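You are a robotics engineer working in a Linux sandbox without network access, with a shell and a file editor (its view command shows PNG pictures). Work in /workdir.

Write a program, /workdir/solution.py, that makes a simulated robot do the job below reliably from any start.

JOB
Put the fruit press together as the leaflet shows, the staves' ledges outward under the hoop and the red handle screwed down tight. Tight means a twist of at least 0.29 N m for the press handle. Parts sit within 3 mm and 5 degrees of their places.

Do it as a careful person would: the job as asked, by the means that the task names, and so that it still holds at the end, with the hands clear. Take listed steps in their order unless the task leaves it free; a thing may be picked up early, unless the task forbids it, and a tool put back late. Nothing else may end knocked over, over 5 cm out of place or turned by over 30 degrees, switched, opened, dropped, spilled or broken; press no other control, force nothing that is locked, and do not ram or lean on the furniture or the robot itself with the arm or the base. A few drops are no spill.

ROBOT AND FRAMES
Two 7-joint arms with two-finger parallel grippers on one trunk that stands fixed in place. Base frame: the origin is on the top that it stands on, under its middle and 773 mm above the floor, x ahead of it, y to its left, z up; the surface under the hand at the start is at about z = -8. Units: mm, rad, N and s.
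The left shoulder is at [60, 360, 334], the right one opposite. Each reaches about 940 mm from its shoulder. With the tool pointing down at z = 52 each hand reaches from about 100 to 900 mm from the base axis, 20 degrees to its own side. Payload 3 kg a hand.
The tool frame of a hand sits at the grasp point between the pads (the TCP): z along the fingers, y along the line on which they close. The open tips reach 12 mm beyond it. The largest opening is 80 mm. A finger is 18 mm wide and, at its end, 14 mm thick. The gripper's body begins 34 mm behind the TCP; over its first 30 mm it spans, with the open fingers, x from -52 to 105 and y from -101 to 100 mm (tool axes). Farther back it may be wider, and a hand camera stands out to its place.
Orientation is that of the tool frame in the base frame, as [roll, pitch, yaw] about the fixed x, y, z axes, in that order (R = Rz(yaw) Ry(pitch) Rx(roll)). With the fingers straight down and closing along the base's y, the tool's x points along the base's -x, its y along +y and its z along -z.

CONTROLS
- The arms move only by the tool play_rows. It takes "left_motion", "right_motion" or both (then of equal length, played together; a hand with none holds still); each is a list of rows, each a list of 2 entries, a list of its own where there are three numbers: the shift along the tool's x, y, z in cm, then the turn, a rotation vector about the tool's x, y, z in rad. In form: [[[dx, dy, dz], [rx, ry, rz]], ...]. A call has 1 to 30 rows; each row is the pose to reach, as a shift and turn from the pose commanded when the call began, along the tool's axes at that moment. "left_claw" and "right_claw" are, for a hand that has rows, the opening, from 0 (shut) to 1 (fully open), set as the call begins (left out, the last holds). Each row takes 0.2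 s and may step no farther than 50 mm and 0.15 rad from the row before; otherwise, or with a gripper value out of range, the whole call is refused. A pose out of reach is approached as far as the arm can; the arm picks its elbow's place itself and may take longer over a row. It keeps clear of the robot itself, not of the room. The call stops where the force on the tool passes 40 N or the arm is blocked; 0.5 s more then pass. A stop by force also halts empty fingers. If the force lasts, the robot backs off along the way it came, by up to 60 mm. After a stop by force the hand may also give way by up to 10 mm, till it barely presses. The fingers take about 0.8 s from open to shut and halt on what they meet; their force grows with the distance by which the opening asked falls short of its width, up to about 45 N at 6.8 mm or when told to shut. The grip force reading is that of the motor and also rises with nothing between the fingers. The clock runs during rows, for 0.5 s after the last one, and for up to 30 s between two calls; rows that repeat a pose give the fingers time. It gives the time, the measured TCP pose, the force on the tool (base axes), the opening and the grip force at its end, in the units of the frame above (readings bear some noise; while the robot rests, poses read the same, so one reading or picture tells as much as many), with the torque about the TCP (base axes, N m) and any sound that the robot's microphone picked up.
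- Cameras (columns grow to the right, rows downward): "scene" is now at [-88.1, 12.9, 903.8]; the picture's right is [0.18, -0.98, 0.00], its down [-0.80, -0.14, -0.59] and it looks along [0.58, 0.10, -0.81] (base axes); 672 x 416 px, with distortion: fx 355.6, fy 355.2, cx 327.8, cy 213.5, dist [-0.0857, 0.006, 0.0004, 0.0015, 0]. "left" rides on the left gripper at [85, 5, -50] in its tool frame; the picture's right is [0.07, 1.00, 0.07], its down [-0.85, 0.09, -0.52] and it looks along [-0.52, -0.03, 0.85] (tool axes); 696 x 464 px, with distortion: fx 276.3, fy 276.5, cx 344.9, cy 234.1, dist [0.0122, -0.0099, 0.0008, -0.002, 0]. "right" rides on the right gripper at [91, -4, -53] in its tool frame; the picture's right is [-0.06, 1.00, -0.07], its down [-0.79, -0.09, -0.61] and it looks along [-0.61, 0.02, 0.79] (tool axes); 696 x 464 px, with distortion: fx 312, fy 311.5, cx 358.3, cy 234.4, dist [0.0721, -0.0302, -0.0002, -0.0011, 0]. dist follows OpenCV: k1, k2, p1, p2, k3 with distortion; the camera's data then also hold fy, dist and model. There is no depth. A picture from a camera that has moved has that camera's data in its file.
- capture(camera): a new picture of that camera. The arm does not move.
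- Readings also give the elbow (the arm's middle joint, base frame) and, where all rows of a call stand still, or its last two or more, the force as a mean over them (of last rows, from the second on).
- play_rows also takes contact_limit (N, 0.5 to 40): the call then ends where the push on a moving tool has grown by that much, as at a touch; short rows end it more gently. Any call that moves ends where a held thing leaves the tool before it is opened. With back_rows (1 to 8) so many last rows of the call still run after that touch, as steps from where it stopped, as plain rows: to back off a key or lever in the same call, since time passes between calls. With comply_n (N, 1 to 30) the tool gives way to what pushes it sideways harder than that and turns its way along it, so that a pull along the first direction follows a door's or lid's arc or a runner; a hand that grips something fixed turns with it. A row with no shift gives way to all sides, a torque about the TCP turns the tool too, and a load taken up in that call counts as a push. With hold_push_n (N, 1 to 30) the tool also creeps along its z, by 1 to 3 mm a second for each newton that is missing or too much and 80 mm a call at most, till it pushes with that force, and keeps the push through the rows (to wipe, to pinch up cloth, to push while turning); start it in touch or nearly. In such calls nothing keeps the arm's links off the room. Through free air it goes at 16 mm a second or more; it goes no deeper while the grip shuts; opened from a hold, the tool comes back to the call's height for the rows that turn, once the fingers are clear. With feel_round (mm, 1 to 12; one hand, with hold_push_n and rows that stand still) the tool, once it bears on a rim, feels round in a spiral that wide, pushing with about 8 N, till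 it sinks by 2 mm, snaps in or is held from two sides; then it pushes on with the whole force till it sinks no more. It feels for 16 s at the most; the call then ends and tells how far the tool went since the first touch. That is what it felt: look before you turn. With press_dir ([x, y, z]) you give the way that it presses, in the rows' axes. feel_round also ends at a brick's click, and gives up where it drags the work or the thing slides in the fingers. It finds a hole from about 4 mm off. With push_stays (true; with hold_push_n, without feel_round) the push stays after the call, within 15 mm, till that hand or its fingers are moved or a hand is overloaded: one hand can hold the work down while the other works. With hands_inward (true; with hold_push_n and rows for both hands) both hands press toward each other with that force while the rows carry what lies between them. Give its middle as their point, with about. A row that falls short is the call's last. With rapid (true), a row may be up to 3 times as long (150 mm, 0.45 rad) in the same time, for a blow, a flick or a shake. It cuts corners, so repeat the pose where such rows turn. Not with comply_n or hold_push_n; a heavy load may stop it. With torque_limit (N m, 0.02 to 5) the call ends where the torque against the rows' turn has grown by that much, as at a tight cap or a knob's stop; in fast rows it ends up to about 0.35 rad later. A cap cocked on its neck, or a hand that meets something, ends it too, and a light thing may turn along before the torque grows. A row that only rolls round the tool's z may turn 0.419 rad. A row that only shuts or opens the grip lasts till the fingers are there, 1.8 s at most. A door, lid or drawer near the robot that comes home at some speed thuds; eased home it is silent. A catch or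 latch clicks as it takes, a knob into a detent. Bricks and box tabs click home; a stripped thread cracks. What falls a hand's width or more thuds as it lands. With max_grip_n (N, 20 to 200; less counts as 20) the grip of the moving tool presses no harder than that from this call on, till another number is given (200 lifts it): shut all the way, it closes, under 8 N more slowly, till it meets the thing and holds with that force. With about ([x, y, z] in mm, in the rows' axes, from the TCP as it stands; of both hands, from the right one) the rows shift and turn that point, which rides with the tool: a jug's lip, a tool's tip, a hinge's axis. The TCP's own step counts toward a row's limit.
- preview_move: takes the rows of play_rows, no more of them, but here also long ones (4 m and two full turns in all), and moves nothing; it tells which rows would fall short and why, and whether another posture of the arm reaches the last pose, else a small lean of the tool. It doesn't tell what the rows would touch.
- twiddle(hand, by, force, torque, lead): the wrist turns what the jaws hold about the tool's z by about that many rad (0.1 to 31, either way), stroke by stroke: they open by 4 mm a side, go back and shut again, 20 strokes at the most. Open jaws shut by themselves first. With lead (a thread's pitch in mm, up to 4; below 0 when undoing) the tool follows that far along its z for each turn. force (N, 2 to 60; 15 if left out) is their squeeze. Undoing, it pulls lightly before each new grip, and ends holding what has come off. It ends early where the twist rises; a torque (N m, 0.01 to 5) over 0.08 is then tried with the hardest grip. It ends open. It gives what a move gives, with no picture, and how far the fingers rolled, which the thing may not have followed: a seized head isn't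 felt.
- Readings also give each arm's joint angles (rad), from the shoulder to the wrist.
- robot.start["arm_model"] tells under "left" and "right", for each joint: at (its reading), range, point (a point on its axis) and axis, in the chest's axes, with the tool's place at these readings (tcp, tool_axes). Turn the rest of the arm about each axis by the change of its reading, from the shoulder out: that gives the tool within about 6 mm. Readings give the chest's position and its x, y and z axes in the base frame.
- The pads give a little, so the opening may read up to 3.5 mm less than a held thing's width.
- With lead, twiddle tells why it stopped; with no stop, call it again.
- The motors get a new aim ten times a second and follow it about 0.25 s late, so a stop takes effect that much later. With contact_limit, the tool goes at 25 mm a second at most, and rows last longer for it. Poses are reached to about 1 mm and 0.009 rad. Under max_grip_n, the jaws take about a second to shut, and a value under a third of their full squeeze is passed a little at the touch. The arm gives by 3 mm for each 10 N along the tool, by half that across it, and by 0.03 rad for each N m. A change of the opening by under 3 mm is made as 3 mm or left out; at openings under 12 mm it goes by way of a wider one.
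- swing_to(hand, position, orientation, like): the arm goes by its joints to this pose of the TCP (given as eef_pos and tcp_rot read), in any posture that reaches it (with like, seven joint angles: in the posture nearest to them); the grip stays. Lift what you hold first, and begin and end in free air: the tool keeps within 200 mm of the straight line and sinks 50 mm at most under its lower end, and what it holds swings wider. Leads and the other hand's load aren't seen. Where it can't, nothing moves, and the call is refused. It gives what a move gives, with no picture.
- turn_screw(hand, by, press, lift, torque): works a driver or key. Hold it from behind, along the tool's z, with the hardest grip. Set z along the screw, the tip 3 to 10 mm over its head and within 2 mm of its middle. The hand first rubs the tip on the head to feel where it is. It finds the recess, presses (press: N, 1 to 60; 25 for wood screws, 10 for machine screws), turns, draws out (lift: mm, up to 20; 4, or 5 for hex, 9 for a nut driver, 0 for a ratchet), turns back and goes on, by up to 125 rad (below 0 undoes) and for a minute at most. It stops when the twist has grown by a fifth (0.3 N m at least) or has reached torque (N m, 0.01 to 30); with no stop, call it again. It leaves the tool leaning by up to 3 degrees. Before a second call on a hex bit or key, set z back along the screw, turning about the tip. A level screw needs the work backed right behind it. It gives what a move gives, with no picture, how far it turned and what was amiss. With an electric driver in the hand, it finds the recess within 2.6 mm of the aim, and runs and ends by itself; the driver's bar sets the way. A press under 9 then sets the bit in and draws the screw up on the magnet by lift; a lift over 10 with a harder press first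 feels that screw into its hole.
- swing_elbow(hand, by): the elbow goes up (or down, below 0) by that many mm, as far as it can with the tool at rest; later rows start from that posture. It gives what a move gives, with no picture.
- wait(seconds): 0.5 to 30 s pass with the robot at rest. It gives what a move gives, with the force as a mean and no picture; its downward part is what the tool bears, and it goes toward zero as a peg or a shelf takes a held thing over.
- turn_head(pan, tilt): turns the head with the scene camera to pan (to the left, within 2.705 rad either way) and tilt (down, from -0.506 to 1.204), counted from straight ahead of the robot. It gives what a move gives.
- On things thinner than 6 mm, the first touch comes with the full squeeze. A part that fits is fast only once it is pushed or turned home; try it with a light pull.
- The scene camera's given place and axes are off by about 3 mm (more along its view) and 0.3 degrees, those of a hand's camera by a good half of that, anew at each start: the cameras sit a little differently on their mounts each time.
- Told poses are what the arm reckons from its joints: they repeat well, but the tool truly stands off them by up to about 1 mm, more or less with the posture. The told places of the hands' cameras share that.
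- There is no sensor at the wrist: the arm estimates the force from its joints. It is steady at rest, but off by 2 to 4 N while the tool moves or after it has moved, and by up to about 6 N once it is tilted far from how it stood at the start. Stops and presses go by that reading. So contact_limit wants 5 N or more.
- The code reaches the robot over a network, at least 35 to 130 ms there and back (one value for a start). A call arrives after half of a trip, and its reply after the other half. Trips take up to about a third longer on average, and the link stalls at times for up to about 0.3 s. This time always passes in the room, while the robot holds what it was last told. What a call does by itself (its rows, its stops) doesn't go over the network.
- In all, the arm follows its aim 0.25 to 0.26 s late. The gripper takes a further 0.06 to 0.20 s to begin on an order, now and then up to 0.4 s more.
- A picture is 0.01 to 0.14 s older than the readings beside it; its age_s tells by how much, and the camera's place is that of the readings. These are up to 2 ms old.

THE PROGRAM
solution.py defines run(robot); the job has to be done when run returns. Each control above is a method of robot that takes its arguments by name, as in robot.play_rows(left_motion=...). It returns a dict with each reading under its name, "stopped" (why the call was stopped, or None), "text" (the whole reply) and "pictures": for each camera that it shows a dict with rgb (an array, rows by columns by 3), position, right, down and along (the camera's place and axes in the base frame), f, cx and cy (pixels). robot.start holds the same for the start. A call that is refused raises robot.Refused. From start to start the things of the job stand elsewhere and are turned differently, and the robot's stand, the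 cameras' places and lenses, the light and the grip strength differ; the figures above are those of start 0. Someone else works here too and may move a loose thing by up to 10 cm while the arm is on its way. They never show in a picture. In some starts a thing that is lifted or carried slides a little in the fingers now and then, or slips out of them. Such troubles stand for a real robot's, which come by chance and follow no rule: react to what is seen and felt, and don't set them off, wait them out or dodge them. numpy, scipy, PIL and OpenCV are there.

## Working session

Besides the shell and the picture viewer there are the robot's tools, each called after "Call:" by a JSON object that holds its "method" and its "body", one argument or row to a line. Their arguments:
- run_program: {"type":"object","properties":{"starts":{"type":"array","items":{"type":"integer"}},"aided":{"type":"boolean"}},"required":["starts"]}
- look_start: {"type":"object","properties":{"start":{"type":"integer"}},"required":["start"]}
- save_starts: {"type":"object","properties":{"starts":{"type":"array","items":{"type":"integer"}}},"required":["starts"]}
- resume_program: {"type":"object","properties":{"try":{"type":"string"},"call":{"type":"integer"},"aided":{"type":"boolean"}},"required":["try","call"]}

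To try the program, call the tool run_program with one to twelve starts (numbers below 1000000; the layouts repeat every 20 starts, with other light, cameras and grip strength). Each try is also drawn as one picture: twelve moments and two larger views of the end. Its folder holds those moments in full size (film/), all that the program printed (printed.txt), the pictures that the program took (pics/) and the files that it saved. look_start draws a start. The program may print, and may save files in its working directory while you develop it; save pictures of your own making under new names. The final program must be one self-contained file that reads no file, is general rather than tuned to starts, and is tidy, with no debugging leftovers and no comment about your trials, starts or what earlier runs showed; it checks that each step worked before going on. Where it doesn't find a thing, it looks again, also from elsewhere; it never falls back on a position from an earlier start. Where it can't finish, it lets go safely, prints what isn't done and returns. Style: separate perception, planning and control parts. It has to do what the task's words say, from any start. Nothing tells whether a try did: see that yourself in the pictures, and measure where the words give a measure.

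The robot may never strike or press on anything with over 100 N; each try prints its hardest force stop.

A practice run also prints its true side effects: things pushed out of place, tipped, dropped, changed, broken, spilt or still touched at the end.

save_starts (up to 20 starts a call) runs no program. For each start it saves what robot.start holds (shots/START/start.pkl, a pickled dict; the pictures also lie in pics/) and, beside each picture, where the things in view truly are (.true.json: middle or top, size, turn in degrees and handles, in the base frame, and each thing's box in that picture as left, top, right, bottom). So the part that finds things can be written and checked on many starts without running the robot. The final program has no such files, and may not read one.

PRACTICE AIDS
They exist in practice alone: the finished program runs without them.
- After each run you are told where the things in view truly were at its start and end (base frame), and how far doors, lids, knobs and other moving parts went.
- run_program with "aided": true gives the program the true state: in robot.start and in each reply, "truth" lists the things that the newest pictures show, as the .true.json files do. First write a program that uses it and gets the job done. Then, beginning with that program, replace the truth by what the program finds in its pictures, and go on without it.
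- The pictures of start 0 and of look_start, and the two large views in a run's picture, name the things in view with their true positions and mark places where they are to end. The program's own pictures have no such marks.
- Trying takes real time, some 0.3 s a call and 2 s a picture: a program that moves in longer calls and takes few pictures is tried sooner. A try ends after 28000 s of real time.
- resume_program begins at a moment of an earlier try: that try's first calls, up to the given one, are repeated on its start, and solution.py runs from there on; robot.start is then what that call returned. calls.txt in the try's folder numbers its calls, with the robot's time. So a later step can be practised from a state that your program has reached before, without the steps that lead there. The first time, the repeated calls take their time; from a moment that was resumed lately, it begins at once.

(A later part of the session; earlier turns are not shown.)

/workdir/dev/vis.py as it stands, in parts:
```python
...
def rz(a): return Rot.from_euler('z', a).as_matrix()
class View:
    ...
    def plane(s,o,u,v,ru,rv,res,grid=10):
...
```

View /workdir/v/a.png

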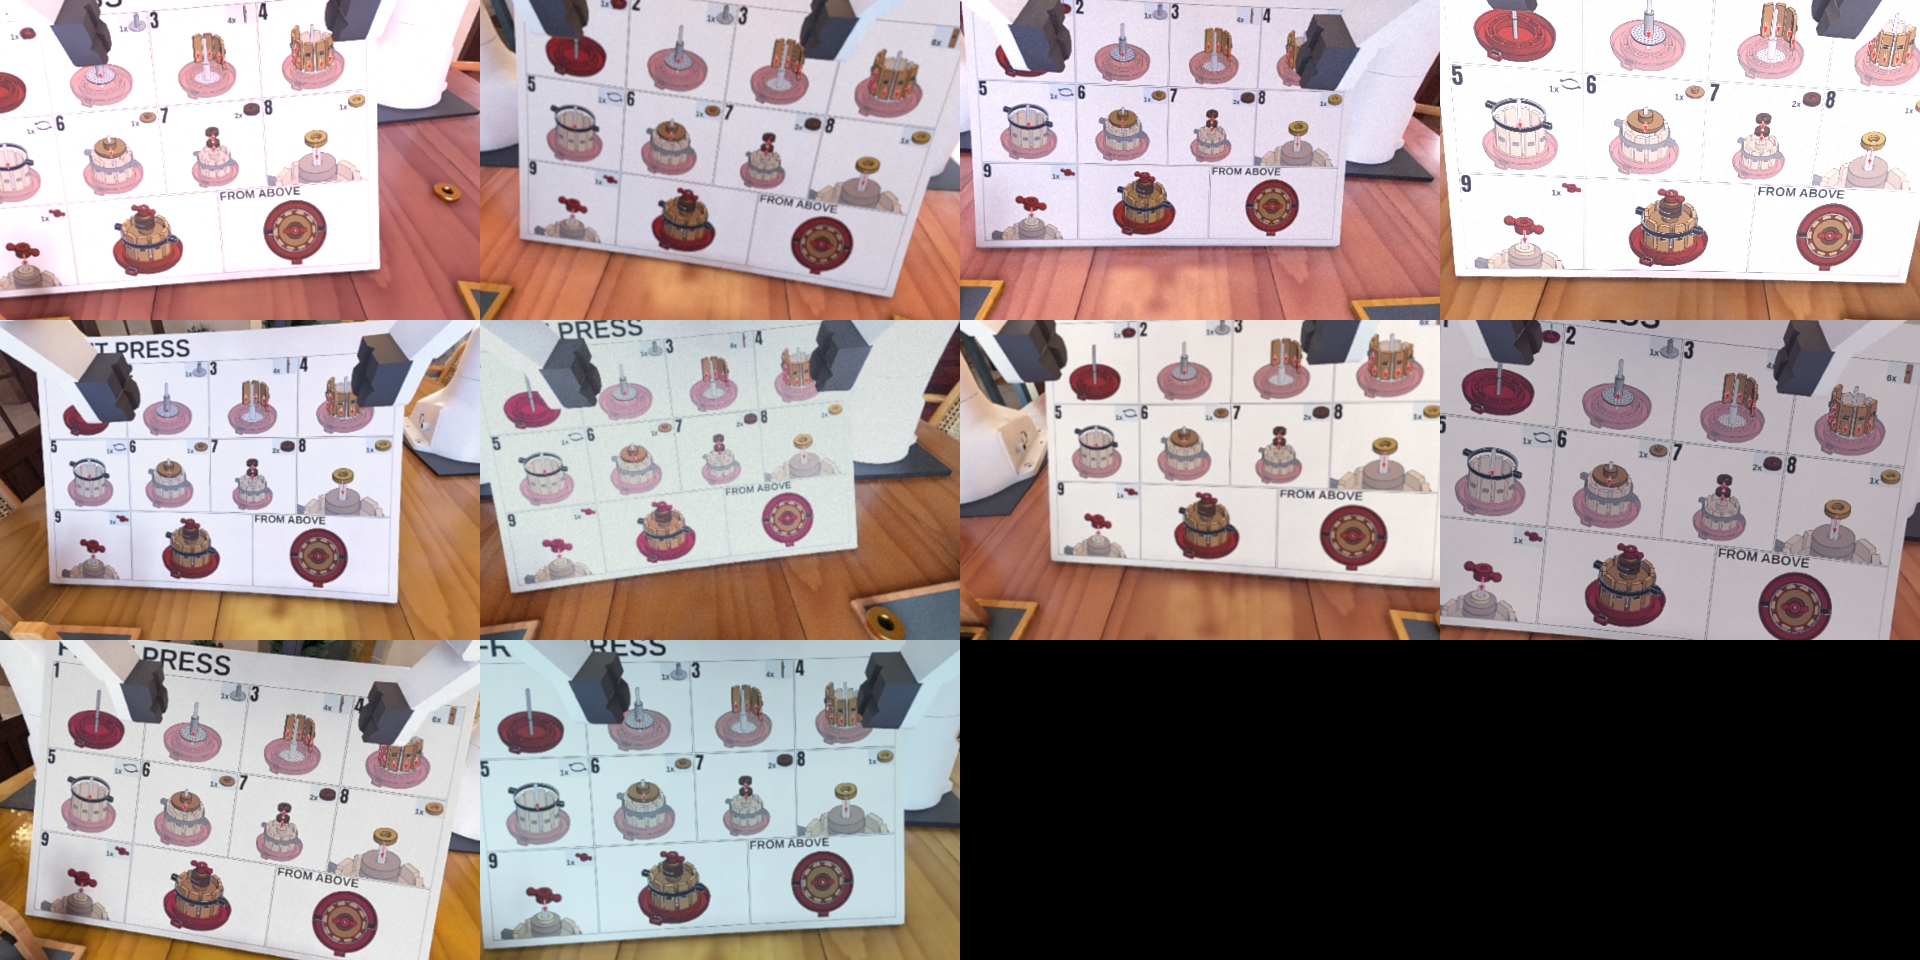

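```bash
cd /workdir; ls; ls dev runs; cat dev/base.py dev/d2.py; cat dev/vis.py
```

```text
dev
pics
runs
shots
solution.py
start0
v
dev:
base.py
d2.py
e1.py
e2.py
e3.py
e4.py
e5.py
e6.py
e7.py
e8.py
fix0r.npy
m1.py
m2.py
show.py
vis.py

runs:
002_start1
003_start0
004_start0
005_start0
006_start0
007_start0
008_start0
009_start0
010_start0
011_start0
012_start1
012_start2
012_start20
012_start3
012_start4
012_start5
012_start6
012_start7
012_start8
012_start9
import numpy as np, cv2, pickle, time
from scipy.spatial.transform import Rotation as Rot

def rz(a): return Rot.from_euler('z', a).as_matrix()
DOWN = np.diag([-1., 1., -1.])
def down(yaw=0., tilt=0.):
    return rz(yaw) @ Rot.from_euler('y', tilt).as_matrix() @ DOWN

class Dev:
    def __init__(s, robot):
        s.r = robot; s.last = robot.start; s.n = 0
        s.mount = {}
        for h in ('left', 'right'):
            pic = robot.start.get('pictures', {}).get(h)
            if pic is not None: s.setmount(h, pic)
    def setmount(s, h, pic):
        p, R = s.pose(h)
        s.mount[h] = (R.T @ (pic['position'] - p), R.T @ np.stack([pic['right'], pic['down'], pic['along']], 1))
    def pose(s, h):
        return np.array(s.last[h + '_eef_pos'], float), Rot.from_euler('xyz', s.last[h + '_tcp_rot']).as_matrix()
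    def upd(s, o):
        s.last = {**s.last, **o}; return o
    def rows(s, h, p, R, step=40, rstep=.13):
        p0, R0 = s.pose(h)
        d = R0.T @ (np.array(p) - p0); w = Rot.from_matrix(R0.T @ R).as_rotvec()
        n = int(max(1, np.ceil(np.linalg.norm(d) / step), np.ceil(np.linalg.norm(w) / rstep)))
        return [[(d * k / n / 10).tolist(), (w * k / n).tolist()] for k in range(1, n + 1)]
    def move(s, h, p, R=None, step=40, claw=None, **kw):
        if R is None: R = s.pose(h)[1]
        while True:
            rows = s.rows(h, p, R, step)
            a = {h + '_motion': rows[:30]}
            if claw is not None: a[h + '_claw'] = claw / 80
            o = s.upd(s.r.play_rows(**a, **kw))
            if len(rows) <= 30 or o['stopped']: break
        s.say(h, o, 'move %s' % np.round(p, 1))
        return o
    def say(s, h, o, t=''):
        print(t, h, 't=%.1f' % o['clock'], o.get(h + '_eef_pos'), o.get(h + '_tcp_rot'), 'F', o.get(h + '_contact_force'), 'T', o.get(h + '_torque'), 'w', o.get(h + '_width'), o.get(h + '_finger_force'), o['stopped'])
    def grip(s, h, w, **kw):
        o = s.upd(s.r.play_rows(**{h + '_motion': [[[0, 0, 0], [0, 0, 0]]], h + '_claw': w / 80}, **kw)); s.say(h, o, 'grip'); return o
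    def cap(s, h, name=None):
        o = s.upd(s.r.capture(camera=h)); pic = dict(o['pictures'][h])
        if h != 'scene':
            pic['tool'] = s.pose(h); pic['width'] = s.last[h + '_width']; pic['q'] = s.last[h + '_joint angles']; s.setmount(h, pic)
        pic['truth'] = o.get('truth')
        pickle.dump(pic, open('%s.pkl' % (name or 'p%02d' % s.n), 'wb')); s.n += 1
        return pic
np.set_printoptions(precision=2, suppress=True, linewidth=150)
class D2(Dev):
    def __init__(s, r):
        super().__init__(r); s.cmd = {h: s.pose(h) for h in ('left', 'right')}
    def go(s, h, p, R=None, step=40, claw=None, hold=0, slow=0, **kw):
        p0, R0 = s.cmd[h]; p = np.array(p, float)
        if R is None: R = R0
        d = R0.T @ (p - p0); w = Rot.from_matrix(R0.T @ R).as_rotvec()
        n = int(max(1, np.ceil(np.linalg.norm(d) / step), np.ceil(np.linalg.norm(w) / .14)))
        rows = [[(d * k / n / 10).tolist(), (w * k / n).tolist()] for k in list(range(1, n + 1)) + [n] * hold]
        a = {h + '_motion': rows}
        if claw is not None: a[h + '_claw'] = claw / 80
        o = s.upd(s.r.play_rows(**a, **kw)); s.cmd[h] = (p, R)
        m, M = s.pose(h)
        print('go', p, 'err', m - p, Rot.from_matrix(M @ R.T).as_rotvec() * 1000, 'F', o[h + '_contact_force'], o[h + '_width'], o[h + '_finger_force'], o['clock'], o['stopped'], [k for k in o if k not in s.r.start and 'allow' not in k], list(o['pictures']))
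        return o
    def far(s, h, p, yaw, **kw):
        y0 = s.yaw[h]; p0 = s.cmd[h][0]; n = int(abs(yaw - y0) // 3) + 1
        for k in range(1, n + 1): o = s.go(h, p0 + (np.array(p) - p0) * k / n, down(y0 + (yaw - y0) * k / n), **kw)
        s.yaw[h] = yaw; print('   q', o[h + '_joint angles']); return o
    yaw = {'left': 0., 'right': 0.}
    def truth(s, name): return [t for t in s.last['truth'] if t['name'] == name]
    def sync(s, h): s.cmd[h] = s.pose(h)
    def touch(s, h, p, **kw):
        o = s.go(h, p, step=3, contact_limit=6, **kw)
        if o['stopped']: s.sync(h)
        return o
    def feel(s, h, r=3, f=8):
        o = s.upd(s.r.play_rows(**{h + '_motion': [[[0, 0, 0], [0, 0, 0]]] * 5}, hold_push_n=f, feel_round=r)); s.sync(h)
        s.say(h, o, 'FEEL'); print({k: v for k, v in o.items() if k not in s.r.start}); return o
import numpy as np, cv2, pickle
from scipy.spatial.transform import Rotation as Rot
from scipy.optimize import least_squares
def rz(a): return Rot.from_euler('z', a).as_matrix()
class View:
    def __init__(s, pic, fix=np.zeros(6)):
        if isinstance(pic,str): pic=pickle.load(open(pic,'rb'))
        s.pic=pic; s.rgb=pic['rgb']; s.img=cv2.GaussianBlur(s.rgb.astype(np.float32),(0,0),0.7)
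        s.p0=np.array(pic['position'],float); s.R0=Rot.from_matrix(np.stack([pic['right'],pic['down'],pic['along']],1)).as_matrix()
        s.f=np.array([pic['f'],pic['fy']]); s.c=np.array([pic['cx'],pic['cy']]); s.dist=np.array(pic['dist'],float)
        s.set(fix)
    def set(s,fix):
        s.p=s.p0+s.R0@fix[:3]; s.R=s.R0@Rot.from_rotvec(fix[3:]).as_matrix()
    def proj(s,P):
        q=(np.asarray(P,float)-s.p)@s.R; z=np.maximum(q[...,2],1); x=q[...,0]/z; y=q[...,1]/z
        k1,k2,p1,p2,k3=s.dist; r=np.minimum(x*x+y*y,2.6); g=1+r*(k1+r*(k2+r*k3))
        return np.stack([x*g+2*p1*x*y+p2*(r+2*x*x),y*g+p1*(r+2*y*y)+2*p2*x*y],-1)*s.f+s.c
    def ray(s,px):
        K=np.array([[s.f[0],0,s.c[0]],[0,s.f[1],s.c[1]],[0,0,1]])
        n=cv2.undistortPoints(np.array(px,float).reshape(-1,1,2),K,s.dist).reshape(-1,2)
        d=np.c_[n,np.ones(len(n))]@s.R.T; return d/np.linalg.norm(d,axis=1)[:,None]
    def at(s,px,z):
        d=s.ray(px); return s.p+d*((z-s.p[2])/d[:,2])[:,None]
    def sample(s,px,img=None):
        px=px.astype(np.float32); return cv2.remap(s.img if img is None else img,px[...,0],px[...,1],cv2.INTER_CUBIC,borderMode=cv2.BORDER_REPLICATE)
    def plane(s,o,u,v,ru,rv,res,grid=10):
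        a,b=np.meshgrid(np.arange(ru[0],ru[1],res),np.arange(rv[1],rv[0],-res))
        P=np.array(o,float)+a[...,None]*np.array(u,float)+b[...,None]*np.array(v,float)
        im=s.sample(s.proj(P),s.rgb)[:,:,::-1].copy(); ov=im.copy()
        if grid:
            for t in range(int(np.ceil(ru[0]/grid))*grid,int(ru[1]),grid):
                x=int(round((t-ru[0])/res)); ov[:,x]=(0,255,0); cv2.putText(im,str(t),(x+1,10),0,.33,(0,255,255),1); cv2.putText(ov,str(t),(x+1,10),0,.33,(0,255,255),1)
            for t in range(int(np.floor(rv[0]/grid)+1)*grid,int(rv[1]),grid):
                y=int(round((rv[1]-t)/res)); ov[y]=(0,255,0); cv2.putText(im,str(t),(1,y-1),0,.33,(0,255,255),1); cv2.putText(ov,str(t),(1,y-1),0,.33,(0,255,255),1)
        return cv2.addWeighted(im,.65,ov,.35,0)
def edges(v,P,N,T,reach,w=None):
    # P points, N outward hint, T tangents
    a=v.proj(P); t=v.proj(P+T*.1)-a; t/=np.linalg.norm(t,axis=1)[:,None]+1e-9
    n=np.c_[t[:,1],-t[:,0]]; n*=np.sign(((v.proj(P+N*.1)-a)*n).sum(1))[:,None]
    o=np.arange(-reach-1,reach+1.01,.5)
    S=sum(v.sample(a[:,None]+n[:,None]*o[None,:,None]+k*t[:,None]) for k in(-1,0,1))/3
    G=S[:,2:]-S[:,:-2]; o=o[1:-1]
    g=np.linalg.norm(G,axis=2) if w is None else G@np.array(w,np.float32)
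    i=np.argmax((g*np.exp(-.5*(o/reach)**2))[:,1:-1]*((g[:,1:-1]>=g[:,2:])&(g[:,1:-1]>=g[:,:-2])),1)+1; k=np.arange(len(a))
    den=g[k,i-1]-2*g[k,i]+g[k,i+1]; d=o[i]+.5*np.clip(.5*(g[k,i-1]-g[k,i+1])/np.minimum(den,-1e-6),-1,1)
    h,wd=v.rgb.shape[:2]
    ok=(g[k,i]>3)&(a[:,0]>4)&(a[:,1]>4)&(a[:,0]<wd-5)&(a[:,1]<h-5)&(i>1)
    return a+n*d[:,None],n,ok
def circ(c,r,n=60):
    a=np.arange(n)*2*np.pi/n; N=np.c_[np.cos(a),np.sin(a),0*a]
    return np.array(c)+r*N,N,np.c_[-N[:,1],N[:,0],0*a]
def draw(v,pts,sc=3,crop=None,cols=[(0,255,0),(255,255,0),(255,0,255),(0,255,255)]):
    im=cv2.resize(v.rgb[:,:,::-1],None,fx=sc,fy=sc,interpolation=cv2.INTER_CUBIC)
    for P,c in zip(pts,cols*20):
        for p in (v.proj(P) if P.shape[-1]==3 else P):
            if np.abs(p).max()<3000: cv2.circle(im,tuple(np.round(((p+.5)*sc-.5)*16).astype(int).tolist()),14,c,-1,cv2.LINE_AA,4)
    if crop: im=im[int(crop[1]*sc):int(crop[3]*sc),int(crop[0]*sc):int(crop[2]*sc)]
    return im
```

```bash
cd /workdir; cat dev/m1.py; cat dev/show.py; cat dev/e8.py; cat shots/0/pics/*scene*.true.json | head -c 5000
```

```text
from vis import *
np.set_printoptions(precision=3,suppress=True,linewidth=150)
V=[View(f'../runs/004_start0/pan{k}.pkl') for k in range(4)]+[View('../runs/003_start0/p03.pkl'),View(pickle.load(open('../shots/0/start.pkl','rb'))['pictures']['right'])]
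def model(x):
    cx,cy,z,yaw,ri,ro,hw,r1,r2=x[:9]; P=[];N=[];T=[]
    for k in range(10):
        R=rz(yaw+k*np.pi/5)
        for t in np.linspace(-.75,.75,5):
            P+=[R@[ri,t*hw,0],R@[ro,t*hw,0]];N+=[-R[:,0],R[:,0]];T+=[R[:,1]]*2
        for t in (.35,.65):
            r=ri+t*(ro-ri);P+=[R@[r,hw,0],R@[r,-hw,0]];N+=[R[:,1],-R[:,1]];T+=[R[:,0]]*2
    a=circ([0,0,0],r1,40);b=circ([0,0,0],r2,60)
    return np.r_[P,a[0],b[0]]+[cx,cy,z],np.r_[N,a[1],-b[1]],np.r_[T,a[2],b[2]]
cv2.imwrite('../v/a.png',np.hstack([v.plane([566,47,14],[1,0,0],[0,1,0],(-90,100),(-90,90),.3) for v in V[:3]]))
x=np.r_[566,47,14,np.radians(3),41.5,50.5,12.5,38.5,56,np.zeros(6)]
for reach in (7,5,3,2,2):
    E=[]
    for v in V: v.set(x[9:]); E.append(edges(v,*model(x),reach,[1,0,0]))
    def res(x):
        P=model(x)[0]; r=[]
        for v,(e,n,ok) in zip(V,E): v.set(x[9:]); r.append(((v.proj(P)-e)*n).sum(1)[ok])
        return np.r_[np.concatenate(r),x[9:12]/2*.5,x[12:]/.003*.5]
    s=least_squares(res,x,loss='cauchy',f_scale=.5); x=s.x; print(x,np.degrees(x[3]),np.median(abs(s.fun)))
np.save('fix0r.npy',x[9:])
for v,(e,n,ok) in zip(V,E):
    v.set(x[9:])
    s=least_squares(lambda d:((v.proj(model(x+np.r_[d,np.zeros(11)])[0])-e)*n).sum(1)[ok],np.zeros(4),loss='cauchy',f_scale=.5); print(s.x,np.median(abs(s.fun)))
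v=V[4]; d=x[:3]-v.p; d[2]=0; d/=np.linalg.norm(d); u=np.cross(d,[0,0,1])
v2=V[5]; d=x[:3]-v2.p; d[2]=0; d/=np.linalg.norm(d); u2=np.cross(d,[0,0,1])
h=View('../runs/004_start0/hand_side.pkl',x[9:]);h2=View('../runs/004_start0/hand_front.pkl',x[9:])
cv2.imwrite('../v/b.png',np.hstack([v.plane([x[0],x[1],-8],u,[0,0,1],(-20,20),(0,160),.2),v2.plane([x[0],x[1],-8],u2,[0,0,1],(-20,20),(0,160),.2),h.plane([519.6,119.5,330.2],[-1,0,0],[0,0,1],(-70,120),(-20,140),.2),h2.plane([519.7,59,330.5],[-1,0,0],[0,0,1],(-50,50),(-20,140),.2)]))
import sys,pickle,cv2,numpy as np
# show.py out scale cols files...
out,sc,cols=sys.argv[1],float(sys.argv[2]),int(sys.argv[3])
ims=[]
for f in sys.argv[4:]:
    crop=None
    if ':' in f: f,c=f.split(':'); crop=list(map(int,c.split(',')))
    im=pickle.load(open(f,'rb'))['rgb'][:,:,::-1] if f.endswith('.pkl') else cv2.imread(f)
    if crop: im=im[crop[1]:crop[3],crop[0]:crop[2]]
    im=cv2.resize(im,None,fx=sc,fy=sc,interpolation=cv2.INTER_CUBIC if sc>=1 else cv2.INTER_AREA)
    cv2.putText(im,f.split('/')[-1][:-4],(3,12),0,.4,(0,255,0),1)
    ims.append(im)
H=max(i.shape[0] for i in ims);W=max(i.shape[1] for i in ims)
M=np.zeros((H*((len(ims)+cols-1)//cols),W*min(cols,len(ims)),3),np.uint8)
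for k,i in enumerate(ims): M[k//cols*H:k//cols*H+i.shape[0],k%cols*W:k%cols*W+i.shape[1]]=i
cv2.imwrite(out,M)
def run(robot):
    d = D2(robot); Z = np.array([0, 0, 1.])
    t = d.truth('fruit press pan')[0]; P = np.array([*t['centre'][:2], t['foot_top_z'][0]])
    def look(h, cam, yaw, tilt, name):
        R = down(yaw, tilt); p = np.array(cam) - R @ d.mount[h][0]
        if abs(yaw - d.yaw[h]) > 2.9: d.go(h, (p + d.cmd[h][0]) / 2 + 30 * Z, down((yaw + d.yaw[h]) / 2))
        d.go(h, p, R, hold=2); d.yaw[h] = yaw; d.cap(h, name)
    def calib(h, sg):
        for k, (yaw, tilt, off, hgt) in enumerate([(0, .45, 10, 300), (0, 0, 100, 250), (1.57, -.4, 160, 215), (1.57, .45, 0, 290), (3.14, 0, 100, 250), (3.14, .45, 10, 300)]):
            look(h, P - rz(sg * yaw)[:, 0] * off + hgt * Z, sg * yaw, tilt, '%s_cal%d' % (h, k))
    d.far('left', [480, 400, 320], -1.57)
    look('right', [520, -20, 400], 1.57, .42, 'right_over')
    calib('right', 1)
    look('right', P + [-20, 0, 300], 3.14, -.3, 'leaflet')
    look('right', P + [220, -290, 300], 3.14, 0, 'st0')
    look('right', P + [70, -220, 300], 3.14, 0, 'st1')
    look('right', P + [70, -360, 300], 3.14, 0, 'st2')
    o = d.upd(robot.swing_to(hand='right', position=[480, -380, 320], orientation=[np.pi, 0, -np.pi / 2], like=[0, -.2, 0, 2.4, 0, .9, -1.6])); d.say('right', o, 'swing'); print(o['right_joint angles'])
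    look('left', P + [-110, 330, 350], -1.57, .42, 'pa0')
    look('left', P + [90, 380, 350], -1.57, .42, 'pa1')
    look('left', P + [0, 230, 350], -1.57, .42, 'pa2')
    calib('left', -1)
{"time_s": 0.0, "things": [{"name": "fruit press pan", "centre": [571.0, 49.0, 67.0], "size": [164.0, 175.0, 150.0], "yaw": 111.0, "tilt": 0, "foot_top_z": [-8.0, 142.0], "box": [329, 182, 381, 233]}, {"name": "press drain plate", "centre": [552.0, 426.0, 28.0], "size": [75.0, 75.0, 58.0], "yaw": -160.0, "tilt": 0, "foot_top_z": [-1.0, 57.0], "box": [226, 186, 249, 208]}, {"name": "press stave", "centre": [409.0, -303.0, 41.0], "size": [24.0, 13.0, 84.0], "yaw": 84.0, "tilt": 0, "foot_top_z": [-1.0, 83.0], "box": [467, 260, 486, 278]}, {"name": "press stave", "centre": [400.0, -226.0, 41.0], "size": [24.0, 13.0, 84.0], "yaw": 93.0, "tilt": 0, "foot_top_z": [-1.0, 83.0], "box": [439, 258, 456, 277]}, {"name": "press stave", "centre": [399.0, -159.0, 41.0], "size": [24.0, 13.0, 84.0], "yaw": 81.0, "tilt": 0, "foot_top_z": [-1.0, 83.0], "box": [415, 255, 430, 273]}, {"name": "press stave", "centre": [477.0, -318.0, 41.0], "size": [24.0, 13.0, 84.0], "yaw": 88.0, "tilt": 0, "foot_top_z": [-1.0, 83.0], "box": [471, 238, 490, 257]}, {"name": "press stave", "centre": [512.0, -237.0, 41.0], "size": [24.0, 13.0, 84.0], "yaw": 86.0, "tilt": 0, "foot_top_z": [-1.0, 83.0], "box": [443, 224, 459, 241]}, {"name": "press stave", "centre": [468.0, -151.0, 41.0], "size": [24.0, 13.0, 84.0], "yaw": 107.0, "tilt": 0, "foot_top_z": [-1.0, 83.0], "box": [414, 233, 429, 251]}, {"name": "press stave", "centre": [556.0, -312.0, 41.0], "size": [24.0, 13.0, 84.0], "yaw": 102.0, "tilt": 0, "foot_top_z": [-1.0, 83.0], "box": [468, 215, 485, 234]}, {"name": "press stave", "centre": [586.0, -241.0, 41.0], "size":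 [24.0, 13.0, 84.0], "yaw": 92.0, "tilt": 0, "foot_top_z": [-1.0, 83.0], "box": [444, 203, 460, 221]}, {"name": "press stave", "centre": [551.0, -154.0, 41.0], "size": [24.0, 13.0, 84.0], "yaw": 95.0, "tilt": 0, "foot_top_z": [-1.0, 83.0], "box": [416, 209, 430, 228]}, {"name": "press stave", "centre": [661.0, -226.0, 41.0], "size": [24.0, 13.0, 84.0], "yaw": 101.0, "tilt": 0, "foot_top_z": [-1.0, 83.0], "box": [440, 184, 454, 202]}, {"name": "press hoop", "centre": [376.0, 427.0, 6.0], "size": [157.0, 117.0, 13.0], "yaw": -153.0, "tilt": 0, "foot_top_z": [-1.0, 12.0], "box": [198, 222, 238, 268]}, {"name": "pressing plate", "centre": [527.0, 293.0, 13.0], "size": [84.0, 84.0, 28.0], "yaw": 2.0, "tilt": 0, "foot_top_z": [-1.0, 27.0], "box": [261, 199, 288, 222]}, {"name": "round press block", "centre": [666.0, 306.0, 6.0], "size": [47.0, 47.0, 13.0], "yaw": -122.0, "tilt": 0, "foot_top_z": [-1.0, 12.0], "box": [275, 170, 289, 183]}, {"name": "round press block", "centre": [537.0, 525.0, 3.0], "size": [47.0, 47.0, 13.0], "yaw": -147.0, "tilt": 12, "foot_top_z": [-10.0, 16.0], "box": [200, 191, 214, 205]}]}
```

View /workdir/start0/pics/000_scene.png

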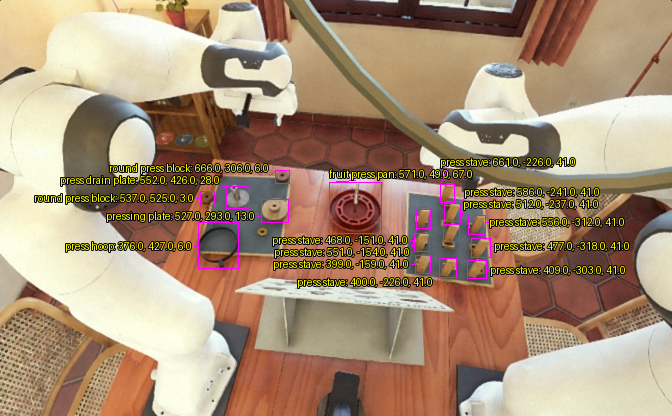

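```bash
cd /workdir; python3 dev/show.py v/a.png 0.85 3 runs/012_start{1,2,3,4,5,6,7,8,9}/pa0.pkl; python3 dev/show.py v/b.png 0.85 3 runs/012_start3/{right_over,right_cal{0,1,2,3,4,5},st0,st1}.pkl
```

```text
(no output)
```

View /workdir/v/a.png

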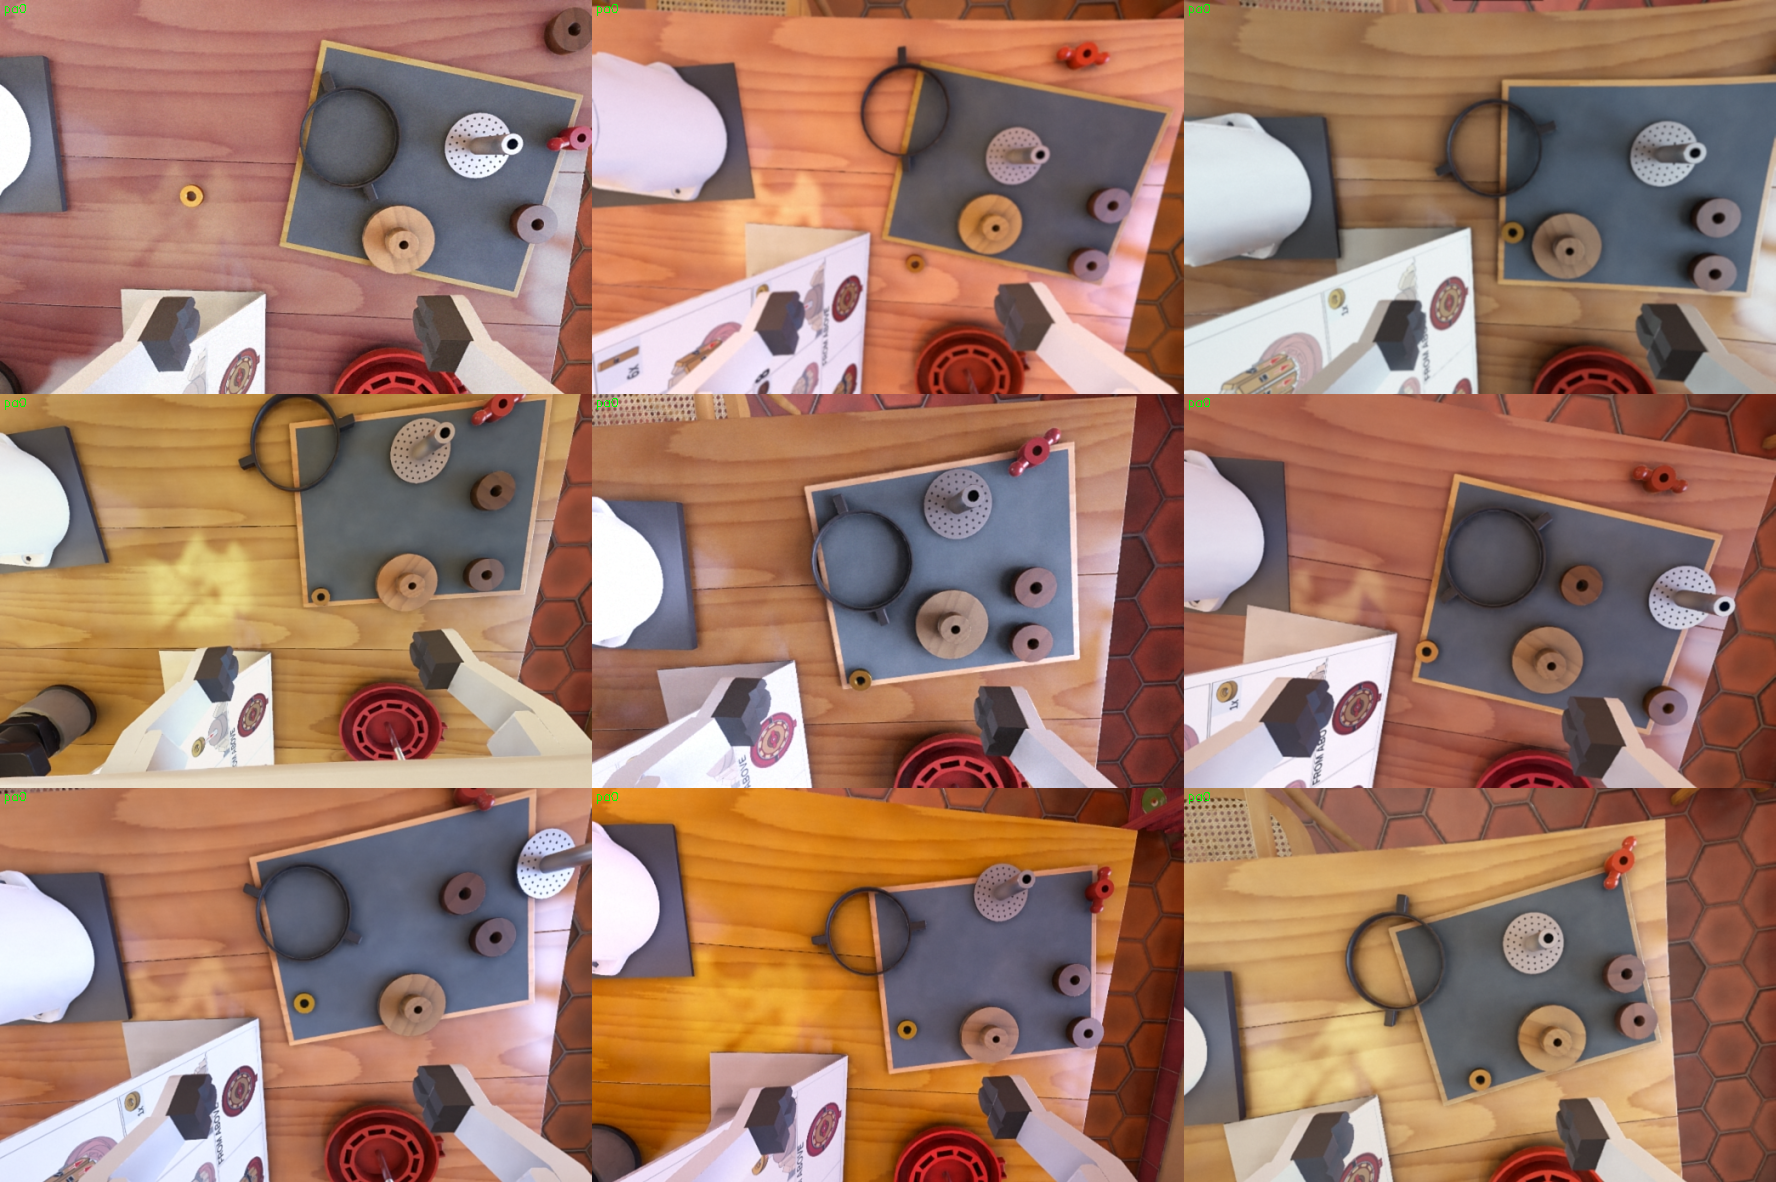

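View /workdir/v/b.png

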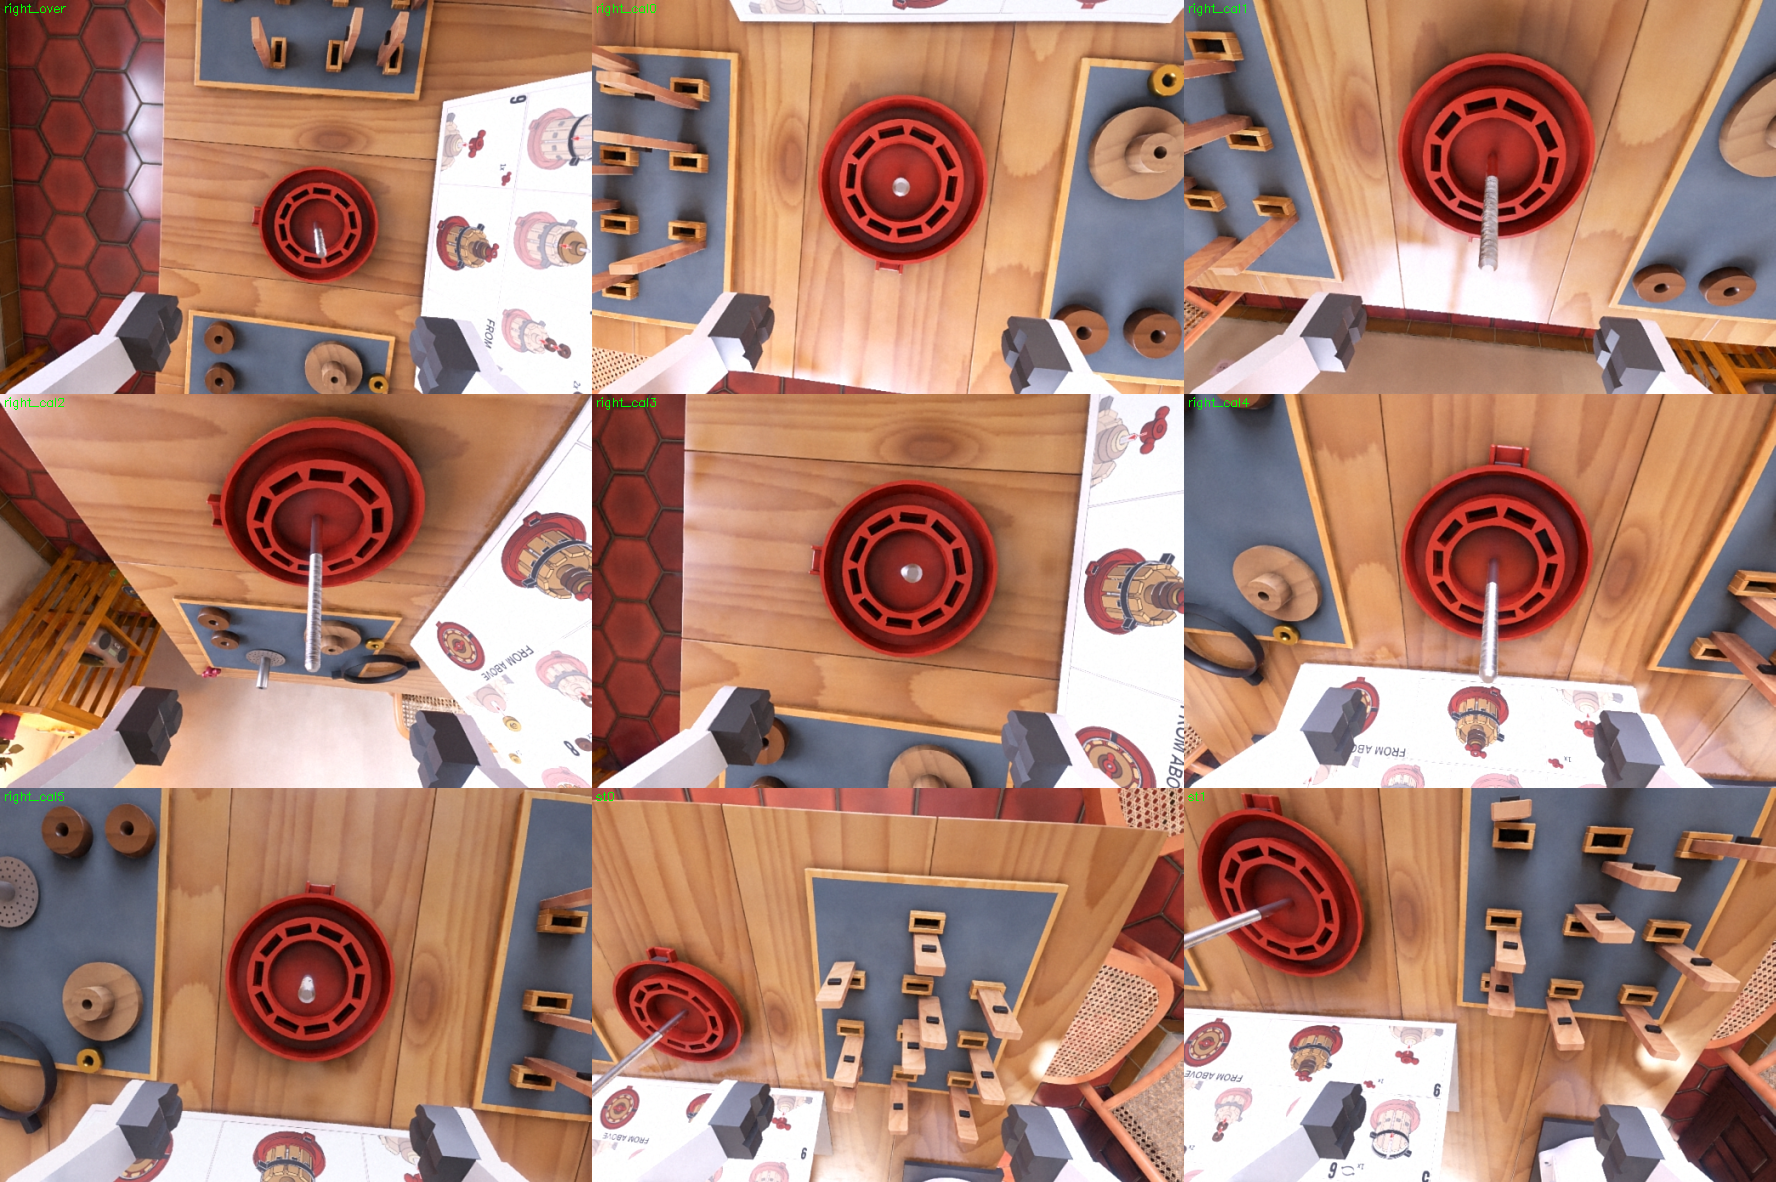

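```bash
cd /workdir; df -h . | tail -1; ls runs/012_start3 runs/012_start3/pics | head -60; head -5 runs/012_start3/calls.txt; cat > dev/t1.py <<'E'
from vis import *
ims=[]
for s,n in ((3,'right_cal5'),(3,'right_cal4'),(5,'left_cal5')):
    v=View(f'../runs/012_start{s}/{n}.pkl'); t=[t for t in v.pic['truth'] if 'pan' in t['name']][0]; print(t)
    a=np.radians(t['yaw']-90); R=rz(a); c=np.array(t['centre'])-5.5*R[:,0]; c[2]=t['foot_top_z'][0]+30
    ims.append(v.plane(c,R[:,0],R[:,1],(-95,115),(-95,95),.35,20))
cv2.imwrite('../v/a.png',np.hstack(ims))
E
cd dev; python3 t1.py; ls ../runs/005_start0 ../runs/007_start0
```

```text
/dev/vda        252G  1.9G   80G   3% /
runs/012_start3:
calls.txt
film
film.png
leaflet.pkl
left_cal0.pkl
left_cal1.pkl
left_cal2.pkl
left_cal3.pkl
left_cal4.pkl
left_cal5.pkl
pa0.pkl
pa1.pkl
pa2.pkl
pics
printed.txt
right_cal0.pkl
right_cal1.pkl
right_cal2.pkl
right_cal3.pkl
right_cal4.pkl
right_cal5.pkl
right_over.pkl
solution.py
st0.pkl
st1.pkl
st2.pkl

runs/012_start3/pics:
000_left.json
000_left.png
000_right.json
000_right.png
000_scene.json
000_scene.png
004_right.json
004_right.png
006_right.json
006_right.png
009_right.json
009_right.png
011_right.json
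011_right.png
014_right.json
014_right.png
016_right.json
016_right.png
019_right.json
019_right.png
021_right.json
021_right.png
024_right.json
024_right.png
026_right.json
026_right.png
028_right.json
028_right.png
032_left.json
032_left.png
034_left.json
1 3.0 s play_rows
2 6.4 s play_rows
3 6.5 s capture
4 9.9 s play_rows
5 10.0 s capture
{'name': 'fruit press pan', 'centre': [509.0, 59.0, 69.0], 'size': [167.0, 178.0, 152.0], 'yaw': 86.0, 'tilt': 0, 'foot_top_z': [-8.0, 145.0]}
{'name': 'fruit press pan', 'centre': [509.0, 59.0, 69.0], 'size': [167.0, 178.0, 152.0], 'yaw': 86.0, 'tilt': 0, 'foot_top_z': [-8.0, 145.0]}
{'name': 'fruit press pan', 'centre': [523.0, 70.0, 70.0], 'size': [175.0, 187.0, 160.0], 'yaw': 105.0, 'tilt': 0, 'foot_top_z': [-10.0, 150.0]}
../runs/005_start0:
calls.txt
film
film.png
held0.pkl
held1.pkl
hover.pkl
pics
pre.pkl
printed.txt
solution.py
touch.pkl

../runs/007_start0:
b1_done.pkl
b1_hov.pkl
b1_in.pkl
b1_pre.pkl
b2_done.pkl
b2_hov.pkl
b2_in.pkl
b2_pre.pkl
calls.txt
film
film.png
h_hov.pkl
h_on.pkl
h_pre.pkl
pics
plate_done.pkl
plate_hov.pkl
plate_in.pkl
plate_pre.pkl
printed.txt
solution.py
w_done.pkl
w_hov.pkl
w_in.pkl
w_pre.pkl
```

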